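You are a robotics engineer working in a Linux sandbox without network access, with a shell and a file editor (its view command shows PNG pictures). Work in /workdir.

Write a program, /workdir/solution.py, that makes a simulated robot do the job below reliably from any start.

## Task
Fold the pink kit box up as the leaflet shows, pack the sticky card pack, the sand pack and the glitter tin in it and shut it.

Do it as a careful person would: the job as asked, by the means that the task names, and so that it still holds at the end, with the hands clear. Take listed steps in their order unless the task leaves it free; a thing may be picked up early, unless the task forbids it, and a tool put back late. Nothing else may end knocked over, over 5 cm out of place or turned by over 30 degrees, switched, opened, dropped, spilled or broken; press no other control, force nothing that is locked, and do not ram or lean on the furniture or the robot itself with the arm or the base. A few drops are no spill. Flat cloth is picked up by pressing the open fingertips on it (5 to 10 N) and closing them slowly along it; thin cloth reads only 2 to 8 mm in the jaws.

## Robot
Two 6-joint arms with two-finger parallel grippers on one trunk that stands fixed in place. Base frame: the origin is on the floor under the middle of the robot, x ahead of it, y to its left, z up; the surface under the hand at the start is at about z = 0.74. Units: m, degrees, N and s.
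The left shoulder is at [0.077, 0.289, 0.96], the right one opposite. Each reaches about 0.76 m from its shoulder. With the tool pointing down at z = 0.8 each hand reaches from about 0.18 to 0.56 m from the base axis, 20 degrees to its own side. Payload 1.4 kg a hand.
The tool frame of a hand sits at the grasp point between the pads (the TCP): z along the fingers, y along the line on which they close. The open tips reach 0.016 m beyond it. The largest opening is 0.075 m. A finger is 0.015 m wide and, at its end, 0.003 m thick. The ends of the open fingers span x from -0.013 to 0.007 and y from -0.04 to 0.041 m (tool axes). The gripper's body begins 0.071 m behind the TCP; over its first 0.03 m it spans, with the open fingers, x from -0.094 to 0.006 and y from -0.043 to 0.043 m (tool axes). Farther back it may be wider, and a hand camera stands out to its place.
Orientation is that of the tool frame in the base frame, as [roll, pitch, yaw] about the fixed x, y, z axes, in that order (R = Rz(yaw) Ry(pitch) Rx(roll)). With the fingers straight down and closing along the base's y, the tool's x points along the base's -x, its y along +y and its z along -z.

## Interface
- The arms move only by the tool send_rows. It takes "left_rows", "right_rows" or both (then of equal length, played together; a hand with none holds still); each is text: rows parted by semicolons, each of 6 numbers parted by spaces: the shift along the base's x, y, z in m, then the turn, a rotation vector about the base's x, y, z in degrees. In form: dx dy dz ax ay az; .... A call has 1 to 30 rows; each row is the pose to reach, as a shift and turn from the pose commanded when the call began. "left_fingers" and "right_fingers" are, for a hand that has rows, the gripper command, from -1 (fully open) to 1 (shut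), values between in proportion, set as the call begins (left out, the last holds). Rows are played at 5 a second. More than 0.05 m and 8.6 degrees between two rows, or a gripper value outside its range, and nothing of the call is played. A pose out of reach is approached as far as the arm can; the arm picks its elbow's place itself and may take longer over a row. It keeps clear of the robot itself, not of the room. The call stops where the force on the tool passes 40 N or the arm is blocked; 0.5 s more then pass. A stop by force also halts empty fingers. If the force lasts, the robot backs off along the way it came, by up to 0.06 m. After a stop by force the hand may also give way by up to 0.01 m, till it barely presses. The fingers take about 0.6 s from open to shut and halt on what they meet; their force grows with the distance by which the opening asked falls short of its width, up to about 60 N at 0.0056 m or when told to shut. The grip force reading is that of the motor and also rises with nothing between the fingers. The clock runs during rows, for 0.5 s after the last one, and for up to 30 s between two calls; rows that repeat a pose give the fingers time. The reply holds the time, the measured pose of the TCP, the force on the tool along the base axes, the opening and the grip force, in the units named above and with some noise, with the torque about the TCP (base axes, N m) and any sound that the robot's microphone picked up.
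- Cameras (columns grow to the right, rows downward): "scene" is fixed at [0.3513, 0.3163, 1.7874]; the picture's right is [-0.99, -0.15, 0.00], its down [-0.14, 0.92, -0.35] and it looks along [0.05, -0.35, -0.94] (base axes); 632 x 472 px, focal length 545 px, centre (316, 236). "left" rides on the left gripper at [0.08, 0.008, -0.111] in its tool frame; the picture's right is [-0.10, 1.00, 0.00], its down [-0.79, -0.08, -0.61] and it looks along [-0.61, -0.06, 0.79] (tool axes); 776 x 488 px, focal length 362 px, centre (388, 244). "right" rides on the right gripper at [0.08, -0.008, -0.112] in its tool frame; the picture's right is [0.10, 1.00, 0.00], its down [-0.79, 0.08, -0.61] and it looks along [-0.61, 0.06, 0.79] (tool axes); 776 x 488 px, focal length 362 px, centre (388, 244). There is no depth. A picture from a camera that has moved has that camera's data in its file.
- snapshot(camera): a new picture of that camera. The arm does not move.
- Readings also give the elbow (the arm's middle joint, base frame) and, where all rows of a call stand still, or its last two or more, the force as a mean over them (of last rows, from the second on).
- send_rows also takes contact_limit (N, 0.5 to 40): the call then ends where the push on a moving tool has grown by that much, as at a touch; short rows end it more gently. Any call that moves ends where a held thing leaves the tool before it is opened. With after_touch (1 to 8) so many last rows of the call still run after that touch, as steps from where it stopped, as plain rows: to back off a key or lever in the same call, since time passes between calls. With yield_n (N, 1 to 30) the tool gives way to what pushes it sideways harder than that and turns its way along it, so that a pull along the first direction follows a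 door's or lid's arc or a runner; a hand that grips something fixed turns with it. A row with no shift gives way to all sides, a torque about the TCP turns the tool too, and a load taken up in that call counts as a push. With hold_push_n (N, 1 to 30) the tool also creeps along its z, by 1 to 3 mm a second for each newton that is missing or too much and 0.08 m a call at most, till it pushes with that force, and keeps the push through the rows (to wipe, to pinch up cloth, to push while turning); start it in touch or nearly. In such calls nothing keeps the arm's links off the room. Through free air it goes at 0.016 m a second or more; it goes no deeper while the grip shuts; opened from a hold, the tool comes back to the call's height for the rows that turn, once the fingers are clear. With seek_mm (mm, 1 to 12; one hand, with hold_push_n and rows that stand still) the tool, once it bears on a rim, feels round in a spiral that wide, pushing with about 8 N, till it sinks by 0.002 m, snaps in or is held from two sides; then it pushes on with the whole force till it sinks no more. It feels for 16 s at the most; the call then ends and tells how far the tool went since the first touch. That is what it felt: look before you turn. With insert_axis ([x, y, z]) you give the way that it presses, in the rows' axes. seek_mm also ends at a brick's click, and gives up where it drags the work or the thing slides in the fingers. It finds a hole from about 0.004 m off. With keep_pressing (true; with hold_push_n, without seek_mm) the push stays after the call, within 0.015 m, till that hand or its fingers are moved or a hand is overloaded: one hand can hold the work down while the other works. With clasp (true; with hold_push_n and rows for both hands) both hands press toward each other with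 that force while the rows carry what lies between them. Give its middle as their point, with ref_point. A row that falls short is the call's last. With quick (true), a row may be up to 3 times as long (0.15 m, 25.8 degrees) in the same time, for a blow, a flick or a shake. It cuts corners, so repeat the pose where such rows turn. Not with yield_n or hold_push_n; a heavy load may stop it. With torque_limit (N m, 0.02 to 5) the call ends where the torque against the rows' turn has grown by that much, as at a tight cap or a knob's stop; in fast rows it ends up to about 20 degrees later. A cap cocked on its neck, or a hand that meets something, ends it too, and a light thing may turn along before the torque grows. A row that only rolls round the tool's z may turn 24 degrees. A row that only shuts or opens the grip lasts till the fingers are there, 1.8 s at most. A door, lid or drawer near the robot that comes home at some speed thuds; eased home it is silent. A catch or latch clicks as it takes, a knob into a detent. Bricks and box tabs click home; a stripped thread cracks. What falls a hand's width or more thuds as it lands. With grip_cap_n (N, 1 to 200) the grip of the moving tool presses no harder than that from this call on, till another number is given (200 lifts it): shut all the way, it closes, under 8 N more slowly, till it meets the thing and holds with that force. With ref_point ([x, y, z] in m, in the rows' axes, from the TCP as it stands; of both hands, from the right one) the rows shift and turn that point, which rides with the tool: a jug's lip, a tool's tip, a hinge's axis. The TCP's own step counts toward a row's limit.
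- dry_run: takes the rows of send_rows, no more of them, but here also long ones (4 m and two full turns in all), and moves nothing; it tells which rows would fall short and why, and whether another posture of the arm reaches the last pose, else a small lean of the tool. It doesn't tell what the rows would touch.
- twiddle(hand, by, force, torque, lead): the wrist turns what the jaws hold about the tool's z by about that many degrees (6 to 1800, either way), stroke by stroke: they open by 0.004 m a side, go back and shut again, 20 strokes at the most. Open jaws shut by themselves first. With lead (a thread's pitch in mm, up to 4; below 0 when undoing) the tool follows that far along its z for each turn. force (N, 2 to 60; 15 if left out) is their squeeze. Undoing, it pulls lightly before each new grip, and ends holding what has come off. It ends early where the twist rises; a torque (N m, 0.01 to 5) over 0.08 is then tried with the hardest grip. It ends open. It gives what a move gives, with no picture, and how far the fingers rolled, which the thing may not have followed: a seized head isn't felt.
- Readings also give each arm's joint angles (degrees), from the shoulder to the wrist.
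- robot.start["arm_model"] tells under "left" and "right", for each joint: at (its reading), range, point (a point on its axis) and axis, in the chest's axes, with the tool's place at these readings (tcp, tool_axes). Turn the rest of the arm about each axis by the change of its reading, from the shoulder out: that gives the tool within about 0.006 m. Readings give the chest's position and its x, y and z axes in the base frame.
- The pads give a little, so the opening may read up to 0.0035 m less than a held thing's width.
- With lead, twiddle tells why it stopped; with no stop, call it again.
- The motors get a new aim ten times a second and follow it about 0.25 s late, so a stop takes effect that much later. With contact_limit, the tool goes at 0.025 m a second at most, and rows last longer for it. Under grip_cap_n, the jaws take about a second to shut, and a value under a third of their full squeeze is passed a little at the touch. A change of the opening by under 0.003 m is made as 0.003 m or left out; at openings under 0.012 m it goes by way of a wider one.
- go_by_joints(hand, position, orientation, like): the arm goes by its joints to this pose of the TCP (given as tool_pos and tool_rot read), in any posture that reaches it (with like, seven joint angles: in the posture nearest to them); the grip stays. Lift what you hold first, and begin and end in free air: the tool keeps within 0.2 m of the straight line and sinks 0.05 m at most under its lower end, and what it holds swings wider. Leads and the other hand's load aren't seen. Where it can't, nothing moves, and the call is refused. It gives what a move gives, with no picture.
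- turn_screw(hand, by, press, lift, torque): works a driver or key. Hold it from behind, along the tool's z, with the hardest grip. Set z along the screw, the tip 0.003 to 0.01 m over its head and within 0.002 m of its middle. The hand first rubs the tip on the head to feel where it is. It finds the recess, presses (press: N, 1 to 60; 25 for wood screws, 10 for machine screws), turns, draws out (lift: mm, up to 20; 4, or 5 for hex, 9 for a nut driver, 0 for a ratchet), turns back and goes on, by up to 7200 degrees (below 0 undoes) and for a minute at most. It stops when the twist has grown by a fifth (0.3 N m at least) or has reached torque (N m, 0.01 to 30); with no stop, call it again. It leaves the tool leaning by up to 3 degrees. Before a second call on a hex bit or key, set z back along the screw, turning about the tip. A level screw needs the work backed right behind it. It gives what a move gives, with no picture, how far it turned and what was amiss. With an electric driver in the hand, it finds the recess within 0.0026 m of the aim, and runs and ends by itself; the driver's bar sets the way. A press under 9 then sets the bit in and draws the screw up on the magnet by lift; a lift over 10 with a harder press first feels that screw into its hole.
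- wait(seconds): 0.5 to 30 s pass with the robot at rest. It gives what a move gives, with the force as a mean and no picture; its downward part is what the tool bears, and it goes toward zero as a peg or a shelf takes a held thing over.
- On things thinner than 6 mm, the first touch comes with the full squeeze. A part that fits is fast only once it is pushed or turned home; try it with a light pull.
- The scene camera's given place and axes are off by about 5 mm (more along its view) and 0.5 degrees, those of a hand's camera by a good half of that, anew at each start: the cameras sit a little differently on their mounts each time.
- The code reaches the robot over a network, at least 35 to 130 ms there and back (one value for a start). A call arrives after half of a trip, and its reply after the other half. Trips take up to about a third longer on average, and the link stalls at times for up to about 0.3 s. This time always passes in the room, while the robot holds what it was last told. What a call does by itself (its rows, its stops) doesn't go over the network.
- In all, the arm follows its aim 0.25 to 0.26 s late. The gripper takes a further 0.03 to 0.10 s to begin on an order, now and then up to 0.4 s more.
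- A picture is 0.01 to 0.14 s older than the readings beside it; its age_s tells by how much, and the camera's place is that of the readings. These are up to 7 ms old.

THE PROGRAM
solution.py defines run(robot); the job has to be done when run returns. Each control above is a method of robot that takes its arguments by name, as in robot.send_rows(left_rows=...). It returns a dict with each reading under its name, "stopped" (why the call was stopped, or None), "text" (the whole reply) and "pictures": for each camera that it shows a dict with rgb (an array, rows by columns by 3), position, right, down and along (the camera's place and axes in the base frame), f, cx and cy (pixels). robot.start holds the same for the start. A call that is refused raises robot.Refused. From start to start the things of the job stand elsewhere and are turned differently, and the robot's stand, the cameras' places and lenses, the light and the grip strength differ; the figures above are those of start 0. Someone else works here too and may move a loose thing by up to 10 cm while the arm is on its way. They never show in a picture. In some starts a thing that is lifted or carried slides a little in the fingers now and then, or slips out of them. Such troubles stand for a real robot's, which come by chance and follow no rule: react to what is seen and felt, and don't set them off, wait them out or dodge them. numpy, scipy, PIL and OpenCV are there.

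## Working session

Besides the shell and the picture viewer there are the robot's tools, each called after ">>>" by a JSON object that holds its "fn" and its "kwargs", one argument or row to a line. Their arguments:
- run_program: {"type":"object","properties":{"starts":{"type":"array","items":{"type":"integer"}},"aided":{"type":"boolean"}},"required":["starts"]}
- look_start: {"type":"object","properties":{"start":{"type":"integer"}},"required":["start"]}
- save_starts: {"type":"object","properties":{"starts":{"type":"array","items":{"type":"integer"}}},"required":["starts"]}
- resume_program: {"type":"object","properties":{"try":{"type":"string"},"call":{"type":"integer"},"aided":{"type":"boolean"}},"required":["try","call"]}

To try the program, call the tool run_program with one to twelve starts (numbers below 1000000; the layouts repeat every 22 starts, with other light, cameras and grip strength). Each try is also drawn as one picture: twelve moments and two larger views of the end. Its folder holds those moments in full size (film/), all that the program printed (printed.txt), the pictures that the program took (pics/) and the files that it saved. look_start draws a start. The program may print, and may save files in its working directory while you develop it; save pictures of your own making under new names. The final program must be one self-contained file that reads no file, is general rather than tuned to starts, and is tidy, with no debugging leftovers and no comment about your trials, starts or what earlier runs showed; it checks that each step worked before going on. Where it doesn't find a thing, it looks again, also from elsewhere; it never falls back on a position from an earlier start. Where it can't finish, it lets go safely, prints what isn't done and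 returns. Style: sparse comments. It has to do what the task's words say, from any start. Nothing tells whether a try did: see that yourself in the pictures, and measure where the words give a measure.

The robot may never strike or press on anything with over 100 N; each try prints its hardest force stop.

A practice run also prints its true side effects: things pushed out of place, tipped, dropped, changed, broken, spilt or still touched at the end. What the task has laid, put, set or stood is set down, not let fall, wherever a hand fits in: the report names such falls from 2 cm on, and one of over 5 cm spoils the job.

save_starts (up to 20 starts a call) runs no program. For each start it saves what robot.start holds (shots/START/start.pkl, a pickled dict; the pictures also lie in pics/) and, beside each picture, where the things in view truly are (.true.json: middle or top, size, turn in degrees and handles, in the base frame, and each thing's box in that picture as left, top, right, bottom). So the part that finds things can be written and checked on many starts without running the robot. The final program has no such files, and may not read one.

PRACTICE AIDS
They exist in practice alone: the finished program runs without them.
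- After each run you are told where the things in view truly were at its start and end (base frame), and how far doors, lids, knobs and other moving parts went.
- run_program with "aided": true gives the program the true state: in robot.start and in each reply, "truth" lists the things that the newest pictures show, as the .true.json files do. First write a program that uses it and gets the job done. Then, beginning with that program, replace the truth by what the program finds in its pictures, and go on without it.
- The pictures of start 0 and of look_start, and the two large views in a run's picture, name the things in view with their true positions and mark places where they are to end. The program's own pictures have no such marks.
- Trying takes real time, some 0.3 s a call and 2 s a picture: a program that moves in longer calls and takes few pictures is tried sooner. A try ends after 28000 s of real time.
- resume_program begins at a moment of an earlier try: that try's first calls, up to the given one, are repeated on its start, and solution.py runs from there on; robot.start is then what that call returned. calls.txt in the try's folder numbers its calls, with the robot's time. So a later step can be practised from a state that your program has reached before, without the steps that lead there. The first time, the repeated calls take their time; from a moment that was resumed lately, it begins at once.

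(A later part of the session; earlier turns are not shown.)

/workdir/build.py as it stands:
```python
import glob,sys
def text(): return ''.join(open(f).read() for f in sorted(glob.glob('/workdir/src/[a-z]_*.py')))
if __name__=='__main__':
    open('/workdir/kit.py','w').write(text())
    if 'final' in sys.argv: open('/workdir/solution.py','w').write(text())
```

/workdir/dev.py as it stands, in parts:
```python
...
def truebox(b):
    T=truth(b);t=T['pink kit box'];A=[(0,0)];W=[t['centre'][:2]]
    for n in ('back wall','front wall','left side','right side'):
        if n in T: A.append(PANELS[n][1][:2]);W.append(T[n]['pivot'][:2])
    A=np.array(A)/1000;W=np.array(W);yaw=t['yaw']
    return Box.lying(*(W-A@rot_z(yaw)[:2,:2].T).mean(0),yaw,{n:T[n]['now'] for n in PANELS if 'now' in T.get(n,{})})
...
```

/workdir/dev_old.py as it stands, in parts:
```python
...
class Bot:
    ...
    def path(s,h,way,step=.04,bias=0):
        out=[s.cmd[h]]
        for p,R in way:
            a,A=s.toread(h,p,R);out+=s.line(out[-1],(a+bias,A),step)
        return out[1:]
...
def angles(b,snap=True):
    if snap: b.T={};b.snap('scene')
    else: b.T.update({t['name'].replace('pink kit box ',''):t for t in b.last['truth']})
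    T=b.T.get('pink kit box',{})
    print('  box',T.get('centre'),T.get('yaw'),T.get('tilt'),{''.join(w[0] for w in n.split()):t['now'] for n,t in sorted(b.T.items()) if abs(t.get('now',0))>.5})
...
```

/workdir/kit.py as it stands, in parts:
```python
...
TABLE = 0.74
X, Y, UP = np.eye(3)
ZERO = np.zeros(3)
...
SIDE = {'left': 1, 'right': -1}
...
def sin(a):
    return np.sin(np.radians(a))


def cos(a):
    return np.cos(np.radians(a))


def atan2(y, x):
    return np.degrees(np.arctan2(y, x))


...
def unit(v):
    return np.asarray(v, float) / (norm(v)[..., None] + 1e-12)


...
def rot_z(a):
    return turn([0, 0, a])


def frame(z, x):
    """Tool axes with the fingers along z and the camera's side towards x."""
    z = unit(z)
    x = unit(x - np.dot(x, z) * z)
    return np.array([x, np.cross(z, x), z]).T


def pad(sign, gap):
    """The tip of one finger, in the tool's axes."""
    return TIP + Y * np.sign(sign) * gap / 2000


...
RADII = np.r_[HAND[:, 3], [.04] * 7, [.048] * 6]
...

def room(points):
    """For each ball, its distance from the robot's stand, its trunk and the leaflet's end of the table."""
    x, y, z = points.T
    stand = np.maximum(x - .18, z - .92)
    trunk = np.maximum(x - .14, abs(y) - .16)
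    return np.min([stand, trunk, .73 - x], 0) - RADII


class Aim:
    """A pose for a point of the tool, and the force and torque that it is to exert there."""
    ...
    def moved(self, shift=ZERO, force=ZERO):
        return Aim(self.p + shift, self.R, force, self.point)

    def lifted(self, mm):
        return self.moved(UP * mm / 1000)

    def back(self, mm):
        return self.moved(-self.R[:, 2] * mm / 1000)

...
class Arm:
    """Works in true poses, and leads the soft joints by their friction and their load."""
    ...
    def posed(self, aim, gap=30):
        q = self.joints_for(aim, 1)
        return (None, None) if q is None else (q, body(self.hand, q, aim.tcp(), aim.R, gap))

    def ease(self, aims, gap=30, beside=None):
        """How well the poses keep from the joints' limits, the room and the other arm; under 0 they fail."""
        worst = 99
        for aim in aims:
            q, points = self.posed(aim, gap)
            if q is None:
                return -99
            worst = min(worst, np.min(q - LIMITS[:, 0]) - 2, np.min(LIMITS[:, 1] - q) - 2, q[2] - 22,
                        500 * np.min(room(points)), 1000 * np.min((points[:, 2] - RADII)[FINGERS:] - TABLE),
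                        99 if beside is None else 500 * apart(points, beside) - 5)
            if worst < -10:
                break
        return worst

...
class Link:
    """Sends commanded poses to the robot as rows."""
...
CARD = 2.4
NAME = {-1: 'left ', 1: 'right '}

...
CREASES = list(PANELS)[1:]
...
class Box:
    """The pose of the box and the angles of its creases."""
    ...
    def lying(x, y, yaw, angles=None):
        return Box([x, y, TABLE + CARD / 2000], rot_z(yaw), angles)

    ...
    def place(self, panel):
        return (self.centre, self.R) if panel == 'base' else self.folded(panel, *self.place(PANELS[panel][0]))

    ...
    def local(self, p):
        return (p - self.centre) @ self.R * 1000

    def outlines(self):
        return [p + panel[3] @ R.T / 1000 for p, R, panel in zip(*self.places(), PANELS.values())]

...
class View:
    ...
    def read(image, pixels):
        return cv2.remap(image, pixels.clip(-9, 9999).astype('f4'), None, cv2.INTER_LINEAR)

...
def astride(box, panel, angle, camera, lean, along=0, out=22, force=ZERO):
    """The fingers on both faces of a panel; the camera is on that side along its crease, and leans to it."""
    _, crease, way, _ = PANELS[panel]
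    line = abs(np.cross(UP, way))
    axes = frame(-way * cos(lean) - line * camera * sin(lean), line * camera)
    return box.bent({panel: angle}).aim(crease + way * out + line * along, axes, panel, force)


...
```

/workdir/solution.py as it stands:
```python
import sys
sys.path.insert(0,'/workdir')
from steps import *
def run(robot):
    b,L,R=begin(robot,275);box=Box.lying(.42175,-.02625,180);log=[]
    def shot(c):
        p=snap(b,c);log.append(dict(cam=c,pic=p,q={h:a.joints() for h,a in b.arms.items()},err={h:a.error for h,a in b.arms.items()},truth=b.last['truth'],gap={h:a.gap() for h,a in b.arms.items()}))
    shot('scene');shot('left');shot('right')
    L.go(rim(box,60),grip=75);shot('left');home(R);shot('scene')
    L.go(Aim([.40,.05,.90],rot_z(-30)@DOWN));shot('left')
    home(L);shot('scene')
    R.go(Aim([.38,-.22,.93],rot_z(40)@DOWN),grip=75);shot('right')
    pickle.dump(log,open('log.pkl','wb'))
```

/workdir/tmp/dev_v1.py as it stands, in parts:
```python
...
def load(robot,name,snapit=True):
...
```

View /workdir/tmp/a.png

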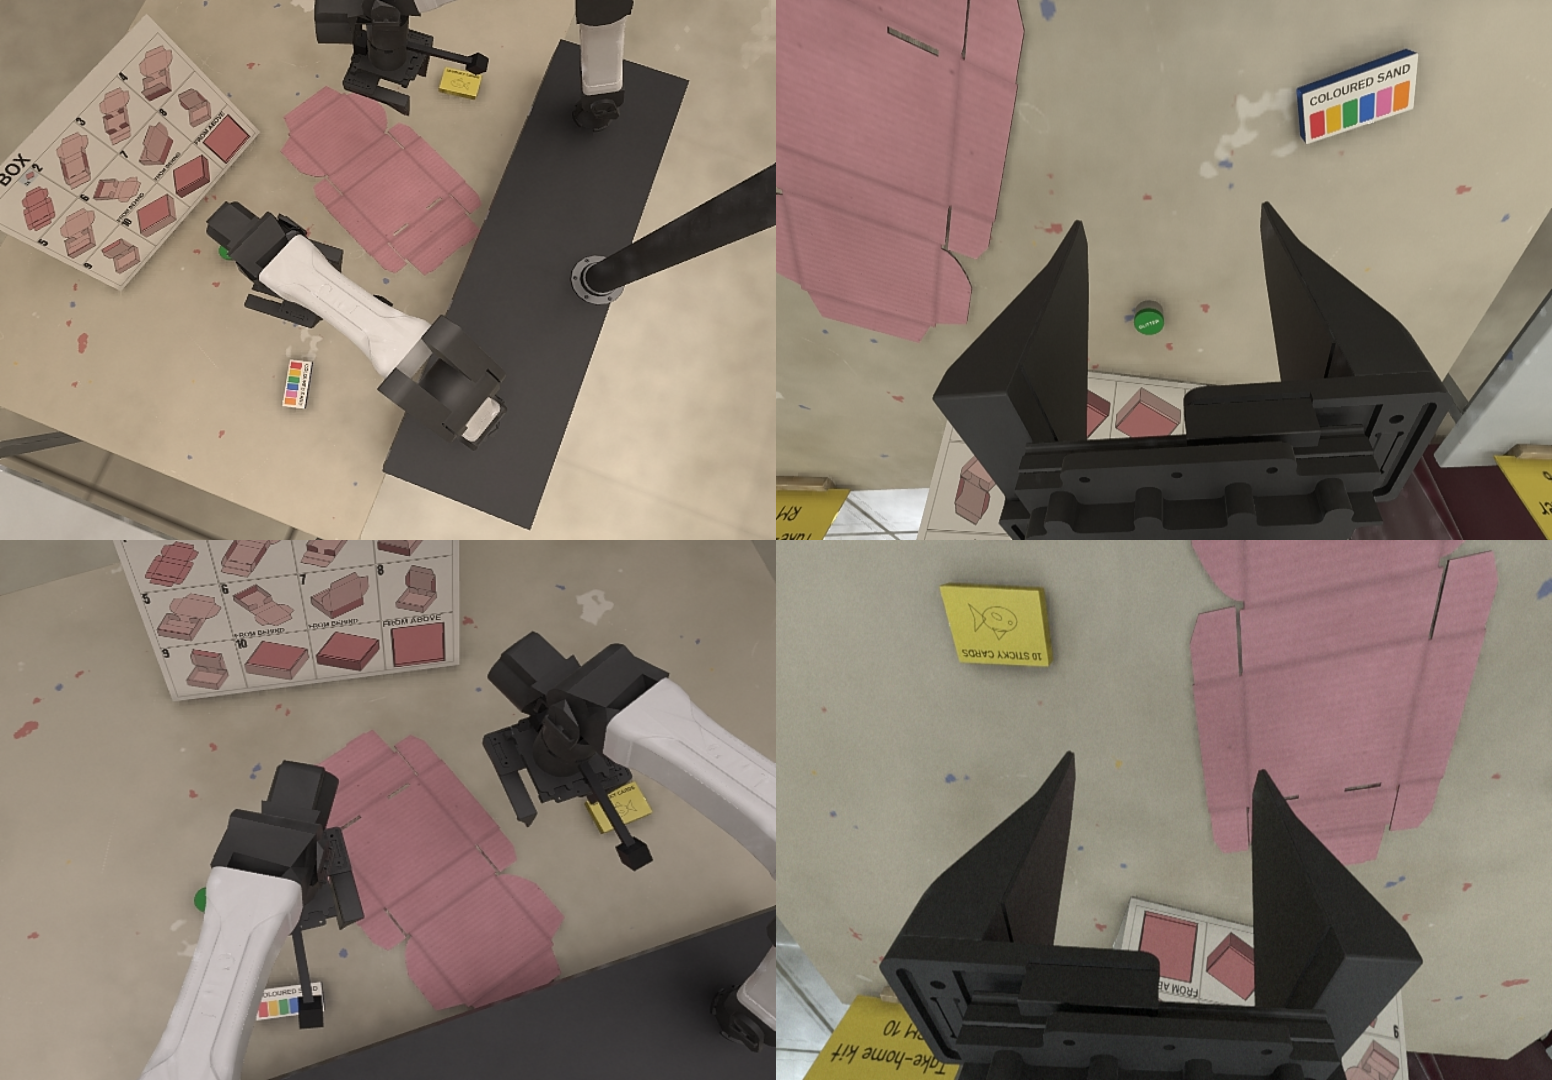

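```bash
cd /workdir; python3 - <<'E'
import re
s=open('src/a_arm.py').read()
s=s.replace('''def room(points):
    """For each ball, its distance from the robot's stand, its trunk and the leaflet's end of the table."""
    x, y, z = points.T
    stand = np.maximum(x - .18, z - .92)
    trunk = np.maximum(x - .14, abs(y) - .16)
    return np.min([stand, trunk, .73 - x], 0) - RADII
''','''def room(points):
    """How far the hand and the forearm keep from the robot's stand, its trunk and the leaflet's end of the table."""
    x, y, z = points[:-6].T
    stand = np.maximum(x - .18, z - .92)
    trunk = np.maximum(x - .14, abs(y) - .16)
    return np.min(np.min([stand, trunk, .69 - x + .6 * (z - TABLE)], 0) - RADII[:-6])
''').replace("500 * np.min(room(points))","500 * room(points)")
open('src/a_arm.py','w').write(s)
s=open('src/d_poses.py').read()
s+='''

def from_front(tilt):
    return frame([0, sin(tilt), -cos(tilt)], X)


def from_behind(tilt, skew=0):
    return rot_z(-skew) @ frame([0, -sin(tilt), -cos(tilt)], X)


def on_ear(box, s, end, angle, off=5):
    """The shut fingers against the outer face of an ear."""
    ear = NAME[s] + END[end] + 'ear'
    at = box.bent({ear: angle}).at((s * 97.5, end * 106, -off), ear)
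    return Aim(at, box.R @ frame([0, -end * sin(42), -cos(42)], end * Y))


def behind(box, angles, panel, y, axes, push, ahead=3):
    """The shut fingers against the outer face of a panel, with the box bent to these angles."""
    bent = box.bent(angles)
    return Aim(bent.at((0, y, -1.2), panel), box.R @ axes, bent.place(panel)[1][:, 2] * push,
               pad(axes[2, 1], 2 * ahead))


def behind_front(box, angle):
    return behind(box, {'front wall': angle, 'wall top': 0, 'inner wall': 0}, 'front wall', -147, from_front(57),
                  min(4, angle / 6))


def behind_lid(box, wall, lid, reach, push=2):
    tilt = np.interp(wall + lid, [100, 165], [55, 25])
    return behind(box, {'back wall': wall, 'lid': lid}, 'lid', 114 + reach, from_behind(tilt, tilt * 25 / 55), push,
                  np.interp(wall + lid, [110, 150], [3, -1]))


def rolling(box, angle):
    """One finger rolls the inner wall over by this angle while the other backs the front wall; also the gap."""
    top = min(.6 * angle, 90)
    bent = box.bent({'front wall': 90, 'wall top': top, 'inner wall': angle - top})
    at = box.local(bent.at((0, -147, -1.2), 'inner wall'))
    tilt = np.clip(atan2(max(at[2] - 26, 0), at[1] + 70.2), 0, 57)
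    gap = min((at[1] + 70.2) / cos(tilt) if angle > 60 else 99, angle * .75)
    inner = 300 / (33 if angle < 130 else 26)
    outer = max(0, (300 - inner * (26 + 7 * cos(angle - top) + 45 * cos(angle))) / 26)
    axes = from_front(tilt)
    return box.aim(at, axes, force=[0, inner * cos(angle) + .7 * outer, -inner * sin(angle)],
                   tip=pad(axes[1, 1] + axes[2, 1], gap + np.interp(angle, [20, 60], [6, 0]))), gap


def on_front(box):
    return box.aim((0, -65.5, 24), frame([-sin(25), 0, -cos(25)], X))


def on_wing(box, s, angle):
    return astride(box, NAME[s] + 'lid wing', angle, 1, 68, 26, 24)


def on_flap(box, wall, angle):
    return astride(box.bent({'back wall': wall}), 'lid flap', angle, 1, 15, 0, 19)


def finger_end(y):
    return np.array([1, y, 16]) / 1000


def on_rim(box, up=0, y=-65, force=ZERO):
    return box.aim((0, y, 47 + up), from_front(45), force=force, tip=finger_end(-5))


def spanning(box, wall, lid, push=0):
    """The upper finger of the open hand pushes the lid, so that the lower one comes to lie behind the back wall."""
    angle = wall + lid
    at = box.bent({'back wall': wall, 'lid': lid}).at((0, 114 + np.interp(angle, [130, 155], [62, 61]), -1.2), 'lid')
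    return box.aim(box.local(at), from_behind(min(187 - angle, 56), np.interp(angle, [100, 140], [20, 0])),
                   force=push * np.array([0, -sin(angle), cos(angle) - .25]), tip=finger_end(34.5))


def backing(box, y=64.2, force=ZERO):
    return box.aim((0, y, 34), from_behind(45), force=force, tip=finger_end(-33))


def tucking(box, wall, angle, beyond, off=0, push=0):
    """The lower finger stands beyond the flap's crease by so much, while the upper one lies on the lid."""
    tilt = max(33, 281 - 1.6 * angle)
    aim = box.bent({'back wall': wall, 'lid': angle - wall}).aim(
        (0, 242 + beyond, 21.7 - off), frame([0, -sin(tilt), cos(tilt)], X), 'lid', tip=finger_end(21))
    return aim.moved(force=push * unit(box.at((0, 70, 40)) - aim.p) - 2 * UP * (push > 0))
'''
open('src/d_poses.py','w').write(s)
s=open('src/b_box.py').read()
s=s.replace("NAME = {-1: 'left ', 1: 'right '}","NAME, END = {-1: 'left ', 1: 'right '}, {-1: 'front ', 1: 'back '}")
open('src/b_box.py','w').write(s)
E
python3 build.py; cat > tmp/t4.py <<'E'
import sys;sys.path.insert(0,'/workdir')
from kit import *
import pickle,json,time
np.set_printoptions(precision=1,suppress=True,linewidth=200)
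class Rb:pass
r=Rb();r.start=pickle.load(open('shots/0/start.pkl','rb'));link=Link(r);L,R=[Arm(link,h) for h in SIDE]
base={n:90 for n in CREASES if 'side' in n or 'ear' in n or n in('front wall','wall top','inner wall')}
def ext(b): O=np.vstack(b.outlines());return O[:,0].min(),O[:,0].max(),O[:,1].min(),O[:,1].max()
if __name__=='__main__':
  for s,old in ((-1,(.52,.045,131)),(1,(.54,.07,162))):
    def score(x,y,yaw):
        b=Box.lying(x,y,yaw,dict(base,**{'back wall':35,'lid':2}));e=L.ease([on_front(b),on_front(b).lifted(8)],10)
        if e<0: return e,e,0
        P=[on_wing(b,s,a) for a in (20,50,90,125,160)]+[on_wing(b,s,20).back(45),on_wing(b,s,86).back(45)]
        f=R.ease(P,30,L.posed(on_front(b))[1]);return min(e,f),e,f
    print(s,'old',np.array(score(*old)),np.array(ext(Box.lying(*old,dict(base,**{'back wall':35}))))*100)
    for far in (.58,.60,.62):
        res=[]
        for x,y,yaw in product(np.arange(.42,.56,.02),np.arange(-.04,.22,.03),range(100,200,8)):
            b=Box.lying(x,y,yaw,dict(base,**{'back wall':35,'lid':2}))
            if far-.02<ext(b)[1]<=far: res.append((*score(x,y,yaw),x*100,y*100,yaw))
        res.sort(reverse=True);print(far,*[np.array(v) for v in res[:3]])
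E
python3 tmp/t4.py
```

```text
-1 old [ 0.1 34.8  0.1] [ 30.2  62.3 -16.4  14.9]
0.58 [ 15.3  32.5  15.3  46.   -1.  148. ] [ 13.2  33.8  13.2  46.   -4.  148. ] [ 11.4  31.4  11.4  46.    2.  148. ]
0.6 [ 19.5  38.6  19.5  48.   -1.  148. ] [ 14.6  39.8  14.6  48.   -4.  148. ] [ 14.4  37.5  14.4  48.    2.  148. ]
0.62 [ 18.1  32.1  18.1  50.   -4.  140. ] [ 17.3  43.7  17.3  50.    2.  148. ] [ 17.2  44.8  17.2  50.   -1.  148. ]
1 old [ 2.1 49.   2.1] [ 37.7  63.5 -17.5  16. ]
0.58 [  9.3  27.3   9.3  48.    5.  172. ] [  6.5  23.4   6.5  46.   11.  180. ] [  3.4  26.2   3.4  48.    8.  172. ]
0.6 [  9.1  32.4   9.1  50.    8.  172. ] [  7.4  33.5   7.4  50.    5.  172. ] [  5.7  29.5   5.7  48.   14.  180. ]
0.62 [ 10.4  43.6  10.4  52.    2.  164. ] [  8.7  44.8   8.7  52.   -1.  164. ] [  8.2  38.7   8.2  52.    8.  172. ]
```

```bash
cd /workdir; cat > tmp/t5.py <<'E'
import sys;sys.path.insert(0,'/workdir');sys.path.insert(0,'/workdir/tmp')
from t4 import *
def low(b,s,cam):
    a=astride(b,NAME[s]+'side',36,cam,27,-5*cam,24);return Aim(b.at((s*131,-5*cam,3)),a.R,point=pad(-a.R[2,1],26))
for cam in (-1,1):
    def score(x,y,yaw):
        b=Box.lying(x,y,yaw);P=[]
        for s in (1,-1): P+=[astride(b,NAME[s]+'side',a,cam,27,-5*cam,24) for a in (36,88,120,152)]+[low(b,s,cam),low(b,s,cam).lifted(60)]
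        return L.ease(P,26)
    print(cam,'old',score(.43,.055,-120));res=[]
    for x,y,yaw in product(np.arange(.34,.5,.02),np.arange(-.08,.14,.02),range(-160,-100,5) if cam<0 else range(20,100,5)):
        e=ext(Box.lying(x,y,yaw))
        if e[1]<.61 and e[0]>.15 and e[3]<.3: res.append((score(x,y,yaw),x*100,y*100,yaw,*np.array(e)*100))
    res.sort(reverse=True)
    for v in res[:6]: print(np.array(v))
def p2(x,y,yaw):
    b=Box.lying(x,y,yaw,{'left side':88,'right side':88});o={}
    for e,W,H,along in((1,R,L,-42),(-1,L,R,30)):
        for s in (1,-1):
            h=astride(b,NAME[s]+'side',88,-e,30,along)
            o['ear%d%d'%(e,s)]=min(H.ease([h,h.back(35).lifted(25)]),99),W.ease([on_ear(b,s,e,a) for a in (-11,40,90,130,162)]+[on_ear(b,s,e,-11,14).lifted(50)],0,H.posed(h)[1])
    o['front']=L.ease([behind_front(b,a) for a in (15,50,90)]+[rolling(b,a)[0] for a in (0,60,120,180)]+[b.aim((0,-195,8),from_front(57))],10,R.posed(astride(b,'right side',88,1,30,30))[1])
    o['back']=R.ease([behind_lid(b,*v,143) for v in ((12,8),(45,14),(90,18))]+[b.aim((0,305,8),from_behind(55,25))],0,L.posed(on_front(b))[1])
    o['flap']=R.ease([on_flap(b,*v) for v in ((35,0),(27,45),(20,90),(20,122))]+[on_flap(b,35,0).back(50)],26)
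    o['shut']=R.ease([spanning(b,*v) for v in ((35,0),(60,8),(90,16),(90,45))]+[backing(b)],66),L.ease([on_rim(b),tucking(b,90,135,22),tucking(b,88,157,0),tucking(b,88,168,0)],42)
    return o
for p in ((.41,-.01,180),(.42,-.02,180),(.40,0,180),(.42,0,175),(.42,0,185),(.44,0,180)): print(p,{k:np.round(v).astype(int).tolist() for k,v in p2(*p).items()})
E
python3 tmp/t5.py; python3 tmp/t3.py
```

```text
-1 old -6.185021244775181
[ -27.6   42.    12.  -160.    27.2   59.7  -16.    29.8]
[ -27.6   42.    10.  -160.    27.2   59.7  -18.    27.8]
[ -27.6   42.     8.  -160.    27.2   59.7  -20.    25.8]
[ -27.6   42.     6.  -160.    27.2   59.7  -22.    23.8]
[ -27.6   42.     4.  -160.    27.2   59.7  -24.    21.8]
[ -27.6   42.     2.  -160.    27.2   59.7  -26.    19.8]
1 old -99
[ -8.1  42.    4.   60.   15.2  59.7 -11.7  24.4]
[-8.8 42.   6.  60.  15.2 59.7 -9.7 26.4]
[-9.4 42.   8.  60.  15.2 59.7 -7.7 28.4]
[-11.9  42.    8.   55.   16.1  59.4  -8.1  29.5]
[-12.2  42.    6.   55.   16.1  59.4 -10.1  27.5]
[-12.3  42.    6.   50.   17.2  59.1 -10.3  28.5]
(0.41, -0.01, 180) {'ear11': [5, 6], 'ear1-1': [35, 6], 'ear-11': [7, 0], 'ear-1-1': [35, 0], 'front': 10, 'back': 23, 'flap': 24, 'shut': [32, 23]}
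(0.42, -0.02, 180) {'ear11': [2, 6], 'ear1-1': [33, 6], 'ear-11': [9, 0], 'ear-1-1': [33, 0], 'front': 10, 'back': 23, 'flap': 26, 'shut': [32, 24]}
(0.4, 0, 180) {'ear11': [5, 6], 'ear1-1': [36, 6], 'ear-11': [5, 0], 'ear-1-1': [36, 0], 'front': 10, 'back': 20, 'flap': 22, 'shut': [30, 18]}
(0.42, 0, 175) {'ear11': [8, 6], 'ear1-1': [27, 6], 'ear-11': [3, 0], 'ear-1-1': [38, 0], 'front': 10, 'back': 21, 'flap': 14, 'shut': [30, 21]}
(0.42, 0, 185) {'ear11': [6, 6], 'ear1-1': [38, 6], 'ear-11': [5, 0], 'ear-1-1': [27, 0], 'front': 10, 'back': 23, 'flap': 22, 'shut': [31, 22]}
(0.44, 0, 180) {'ear11': [6, 6], 'ear1-1': [28, 6], 'ear-11': [4, 0], 'ear-1-1': [27, 0], 'front': 10, 'back': 23, 'flap': 19, 'shut': [33, 21]}
0 [0.51, -0.084] -17.0 x 0.37 0.68 -99 () 1 (1, 'left', -1, -1, -15, -40, 18, 0, 0) 0.1
1 [0.416, -0.038] -92.0 x 0.25 0.70 15 (15, 'right', 1, -1, 15, -40, 0, 0, 60) 27 (27, 'right', 1, -1, 0, -40, 18, -90, 60) 0.2
2 [0.457, 0.055] -57.0 x 0.28 0.72 15 (15, 'left', -1, -1, 15, -40, 0, 0, -60) 25 (25, 'left', -1, -1, 0, -40, 18, 45, -60) 0.2
3 [0.337, -0.063] -117.0 x 0.16 0.61 3 (3, 'left', -1, -1, 15, -40, 18, 90, 0) 20 (20, 'left', -1, -1, 0, 40, 0, 0, -60) 0.2
4 [0.506, -0.074] -25.0 x 0.35 0.70 -99 () 7 (7, 'left', -1, -1, -15, -40, 18, 0, 0) 0.1
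5 [0.474, 0.082] 131.0 x 0.23 0.64 19 (19, 'left', 1, 1, 15, 0, 36, 45, -60) 25 (25, 'left', 1, 1, 0, 0, 36, 45, -60) 0.1
6 [0.474, -0.116] -41.0 x 0.31 0.70 -4 (-4, 'left', -1, 1, 15, -40, 0, 0, 0) 9 (9, 'left', -1, -1, -15, -40, 0, 0, 0) 0.2
7 [0.505, -0.118] -10.0 x 0.37 0.65 -99 () -99 () 0.1
8 [0.433, 0.008] -87.0 x 0.26 0.71 19 (19, 'right', 1, -1, 15, -40, 0, 0, 60) 22 (22, 'left', -1, -1, 0, -40, 0, 0, -60) 0.2
9 [0.41, 0.013] -61.0 x 0.23 0.68 23 (23, 'right', 1, -1, 15, 0, 36, -45, 60) 23 (23, 'right', 1, -1, 15, 0, 36, -45, 60) 0.3
10 [0.395, -0.048] 69.0 x 0.12 0.57 17 (17, 'left', 1, 1, 15, -40, 0, 0, -60) 21 (21, 'right', -1, 1, -15, -40, 18, -45, 0) 0.2
11 [0.396, -0.165] 69.0 x 0.12 0.57 8 (8, 'right', -1, 1, 15, -40, 18, 0, 60) 22 (22, 'right', -1, 1, -15, -40, 18, 0, 60) 0.2
12 [0.45, -0.124] -113.0 x 0.27 0.73 25 (25, 'right', 1, -1, 15, -40, 18, -45, 0) 31 (31, 'right', 1, -1, 0, -40, 18, -45, 60) 0.1
13 [0.397, -0.122] 29.0 x 0.20 0.55 -99 () -2 (-2, 'right', -1, -1, 30, -40, 36, -45, -60) 0.1
14 [0.481, 0.011] -132.0 x 0.31 0.72 13 (13, 'right', 1, -1, 15, -40, 18, -45, -60) 19 (19, 'right', 1, -1, 0, -40, 18, -45, 0) 0.2
15 [0.498, 0.073] 99.0 x 0.21 0.67 31 (31, 'left', 1, 1, 15, 0, 36, 45, -60) 31 (31, 'left', 1, 1, 15, 0, 36, 45, -60) 0.2
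16 [0.35, 0.002] -87.0 x 0.18 0.63 5 (5, 'left', -1, -1, 15, -40, 0, 0, -60) 17 (17, 'left', -1, -1, -15, -40, 18, 90, -60) 0.2
17 [0.483, -0.165] -11.0 x 0.35 0.63 -99 () -99 () 0.1
18 [0.361, -0.016] -93.0 x 0.19 0.64 8 (8, 'right', 1, -1, 15, -40, 0, 0, 60) 16 (16, 'left', -1, -1, 0, -40, 18, 90, -60) 0.2
19 [0.377, -0.002] -74.0 x 0.20 0.66 7 (7, 'right', 1, -1, 15, -40, 18, -90, 0) 25 (25, 'right', 1, -1, 0, 0, 18, -90, 60) 0.3
20 [0.417, -0.015] 107.0 x 0.14 0.59 18 (18, 'right', -1, 1, 15, -40, 0, 0, 60) 22 (22, 'left', 1, 1, 0, -40, 18, 0, 0) 0.2
21 [0.31, -0.125] -78.0 x 0.14 0.59 3 (3, 'right', 1, -1, 15, -40, 18, -90, 0) 17 (17, 'right', 1, -1, 0, 0, 18, -90, 60) 0.2
```

```bash
cd /workdir; cat >> tmp/t4.py <<'E'
def why(arm,aim,gap=30):
    q,p=arm.posed(aim,gap)
    if q is None: return 'reach'
    z=(p[:,2]-RADII)[FINGERS:]-TABLE
    return '%s room %.0f table %.0f(%d)'%(q.round().astype(int),room(p)*1000,z.min()*1000,z.argmin())
E
cat > tmp/t5.py <<'E'
import sys;sys.path.insert(0,'/workdir');sys.path.insert(0,'/workdir/tmp')
from t4 import *
def low(b,s,cam):
    a=astride(b,NAME[s]+'side',36,cam,27,-5*cam,24);return Aim(b.at((s*131,-5*cam,3)),a.R,point=pad(-a.R[2,1],26))
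cam=-1
for p in((.43,.055,-120),(.37,-.01,-135),(.39,.02,-135)):
  b=Box.lying(*p);print(p)
  for s in (1,-1):
    for P in [astride(b,NAME[s]+'side',a,cam,27,-5*cam,24) for a in (36,88,152)]+[low(b,s,cam),low(b,s,cam).lifted(60)]: print(s,why(L,P,26))
E
python3 tmp/t5.py
```

```text
(0.43, 0.055, -120)
1 [ 64  69  60  52 148  21] room -2 table 28(12)
1 [ 45  39 100  14  98  13] room 11 table 77(22)
1 [ 19  55 106 -17  31  27] room 103 table 12(15)
1 [ 66  76  46  64 147  26] room -9 table 28(12)
1 [ 66  69  46  71 147  26] room -12 table 88(12)
-1 [  2  61  79  33  32 -10] room 128 table 28(15)
-1 [ 22  37 104  12  84  -6] room 47 table 77(22)
-1 [ 48  57  98   2 152 -12] room 41 table 12(12)
-1 [ -1  65  71  42  31 -16] room 111 table 28(15)
-1 [ -1  58  70  50  31 -16] room 123 table 88(15)
(0.37, -0.01, -135)
1 [ 76  64  72  42 148  17] room -62 table 28(12)
1 [ 57  37 104  12  96  10] room -22 table 77(22)
1 [ 31  55 104 -10  28  21] room 81 table 12(15)
1 [ 79  68  62  52 148  22] room -81 table 28(12)
1 [ 79  61  61  59 148  22] room -72 table 88(12)
-1 [ 14  64  72  42  31 -16] room 115 table 28(15)
-1 [ 33  37 104  12  82  -9] room 31 table 77(22)
-1 [ 60  55 103  -8 151 -18] room -2 table 12(12)
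-1 [ 11  69  62  51  31 -21] room 102 table 28(15)
-1 [ 11  62  61  59  31 -21] room 123 table 88(15)
(0.39, 0.02, -135)
1 [ 73  58  85  30 147  10] room -48 table 28(12)
1 [ 52  35 108  10  94   6] room -15 table 77(22)
1 [ 26  56 100   2  26  11] room 95 table 12(15)
1 [ 76  61  77  39 148  16] room -61 table 28(12)
1 [ 76  54  76  47 148  16] room -63 table 88(12)
-1 [ 10  69  61  54  31 -24] room 103 table 28(15)
-1 [ 28  38 103  13  80 -14] room 40 table 77(22)
-1 [ 55  53 110 -19 148 -26] room 12 table 12(12)
-1 [  7  76  47  65  32 -29] room 114 table 28(15)
-1 [  7  70  47  73  32 -29] room 105 table 88(15)
```

```bash
cd /workdir; ls runs/061_start1/pics | head -30; tail -5 runs/061_start1/calls.txt | cut -c1-150; df -h /workdir | tail -1; du -sh runs; python3 - <<'E'
import pickle
st=pickle.load(open('shots/17/start.pkl','rb'));print({k:v for k,v in st.items() if k not in('pictures','arm_model','text')});print({k:v for k,v in st['pictures']['scene'].items() if k!='rgb'})
import numpy as np
for s in range(22):
    st=pickle.load(open('shots/%d/start.pkl'%s,'rb'));print(s,np.round(st['left_tool_pos'],2),np.round(st['right_tool_pos'],2),np.round(st['pictures']['scene']['position'],2),st['pictures']['scene']['f'],np.delete(st['left_joint angles'],2).round(),np.delete(st['right_joint angles'],2).round())
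E
```

```text
331_scene.json
331_scene.png
332_left.json
332_left.png
333_right.json
333_right.png
335_left.json
335_left.png
337_scene.json
337_scene.png
278 425.6 s snapshot
279 428.2 s send_rows
280 428.4 s snapshot
281 431.0 s send_rows
282 431.1 s snapshot
/dev/vda        252G  2.0G   80G   3% /
429M	runs
{'stopped': None, 'time': 0.0, 'left_tool_pos': [0.2678, 0.0501, 0.9749], 'left_tool_rot': [-179.3, -0.1, 179.5], 'left_contact_force': [0.2, 0.2, -0.3], 'left_moment': [-0.01, 0.0, -0.03], 'left_finger_gap': 0.075, 'left_gripper_force': 0.0, 'left_joint angles': [44.5, 17.8, 0.0, 85.0, 76.7, 89.4, 44.0], 'left_elbow': [0.132, 0.2288, 1.211], 'right_tool_pos': [0.3415, -0.1995, 0.9528], 'right_tool_rot': [179.6, 0.3, -179.4], 'right_contact_force': [-0.6, 0.4, -0.3], 'right_moment': [0.0, 0.0, 0.0], 'right_finger_gap': 0.075, 'right_gripper_force': 0.0, 'right_joint angles': [17.1, 14.9, 0.0, 93.8, 70.9, 89.7, 16.5], 'right_elbow': [0.1442, -0.274, 1.2151], 'chest position': [-0.0001, 0.0001, 0.9602], 'chest axes': [[1.0, -0.0002, 0.0], [0.0002, 1.0, 0.0], [0.0, 0.0, 1.0]]}
{'position': array([-0.041 , -0.6895,  1.4525]), 'right': array([ 0.7525, -0.6586,  0.    ]), 'down': array([-0.4479, -0.5117, -0.7332]), 'along': array([ 0.4829,  0.5517, -0.68  ]), 'f': 559.7, 'cx': 316.0, 'cy': 236.0, 'age_s': 0.036}
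0 [0.31 0.11 0.95] [ 0.31 -0.12  0.95] [0.35 0.32 1.79] 545.4 [32. 17. 91. 71. 90. 31.] [31. 16. 93. 71. 90. 30.]
1 [0.31 0.12 1.01] [ 0.36 -0.17  0.95] [ 0.2  -0.24  2.13] 568.9 [31. 16. 81. 83. 90. 30.] [20. 20. 87. 72. 90. 20.]
2 [0.3  0.15 0.99] [ 0.32 -0.09  0.95] [ 0.15 -0.15  1.77] 539.9 [28. 10. 91. 78. 90. 27.] [34. 21. 85. 73. 90. 34.]
3 [0.34 0.2  0.95] [ 0.35 -0.18  0.95] [0.21 0.29 1.8 ] 465.6 [18. 15. 93. 71. 90. 17.] [20. 19. 89. 72. 90. 19.]
4 [0.25 0.47 0.98] [ 0.32 -0.09  0.95] [ 0.42 -0.34  1.86] 380.8 [-35.   4. 100.  76.  90. -35.] [34. 21. 86. 73. 90. 34.]
5 [0.33 0.22 0.95] [ 0.27 -0.03  0.99] [ 0.22 -0.2   1.82] 515.2 [15. 11. 98. 70. 90. 14.] [46. 22. 76. 82. 90. 46.]
6 [0.34 0.51 0.95] [ 0.3  -0.16  1.01] [0.35 0.03 1.87] 508.5 [-33.  25.  80.  74.  90. -32.] [27.  9. 87. 83. 90. 27.]
7 [0.36 0.49 0.95] [ 0.33 -0.21  0.95] [0.4  0.29 1.83] 474.5 [-29.  26.  80.  74.  90. -28.] [15. 12. 97. 70. 90. 15.]
8 [0.34 0.2  0.98] [ 0.36 -0.47  0.95] [ 0.32 -0.04  1.92] 530.1 [17. 14. 89. 76. 90. 16.] [-27.  25.  80.  74.  90. -26.]
9 [0.28 0.18 1.03] [ 0.27 -0.03  0.95] [ 0.14 -0.15  2.17] 648.4 [25.  6. 88. 86. 90. 24.] [47. 22. 84. 73. 90. 46.]
10 [0.34 0.2  0.95] [ 0.32 -0.1   0.98] [0.17 0.15 1.8 ] 499.3 [17. 15. 94. 71. 90. 17.] [34. 21. 81. 78. 90. 33.]
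11 [0.33 0.07 0.95] [ 0.36 -0.24  0.95] [0.31 0.1  1.86] 494.7 [36. 25. 80. 75. 90. 36.] [10. 16. 92. 71. 90. 10.]
12 [0.27 0.02 0.95] [ 0.3  -0.26  0.98] [ 0.24 -0.44  2.12] 648.4 [48. 25. 81. 74. 90. 47.] [  9.   3. 101.  75.  90.   8.]
13 [0.28 0.43 0.99] [ 0.32 -0.24  1.  ] [0.3  0.33 1.79] 574.0 [-26.   5.  96.  79.  90. -25.] [12.  8. 93. 79. 90. 12.]
14 [0.24 0.48 0.99] [ 0.31 -0.12  0.99] [ 0.38 -0.14  1.83] 313.1 [-40.   4.  99.  78.  90. -39.] [31. 16. 84. 79. 90. 31.]
15 [0.28 0.58 0.95] [ 0.27 -0.03  0.95] [0.19 0.33 1.77] 505.6 [-47.  24.  82.  74.  90. -46.] [46. 22. 85. 73. 90. 46.]
16 [0.29 0.16 1.01] [ 0.27 -0.04  0.95] [0.31 0.01 1.78] 377.1 [26.  8. 88. 83. 90. 26.] [46. 20. 87. 72. 90. 45.]
17 [0.27 0.05 0.97] [ 0.34 -0.2   0.95] [-0.04 -0.69  1.45] 559.7 [44. 18. 85. 77. 89. 44.] [17. 15. 94. 71. 90. 16.]
18 [0.31 0.12 0.98] [ 0.27 -0.07  1.02] [ 0.06 -0.16  2.07] 648.4 [32. 16. 85. 78. 90. 31.] [43. 15. 79. 85. 90. 42.]
19 [0.33 0.22 0.95] [ 0.32 -0.09  0.95] [ 0.37 -0.11  1.81] 513.2 [15. 12. 98. 70. 90. 14.] [34. 21. 86. 73. 90. 34.]
20 [0.31 0.13 0.95] [ 0.36 -0.17  0.95] [0.23 0.07 1.76] 608.5 [30. 14. 94. 71. 90. 30.] [20. 20. 87. 72. 90. 20.]
21 [0.33 0.08 0.95] [ 0.29 -0.27  1.02] [ 0.18 -0.27  1.81] 494.6 [36. 24. 81. 74. 90. 35.] [ 6.  1. 96. 83. 90.  6.]
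```

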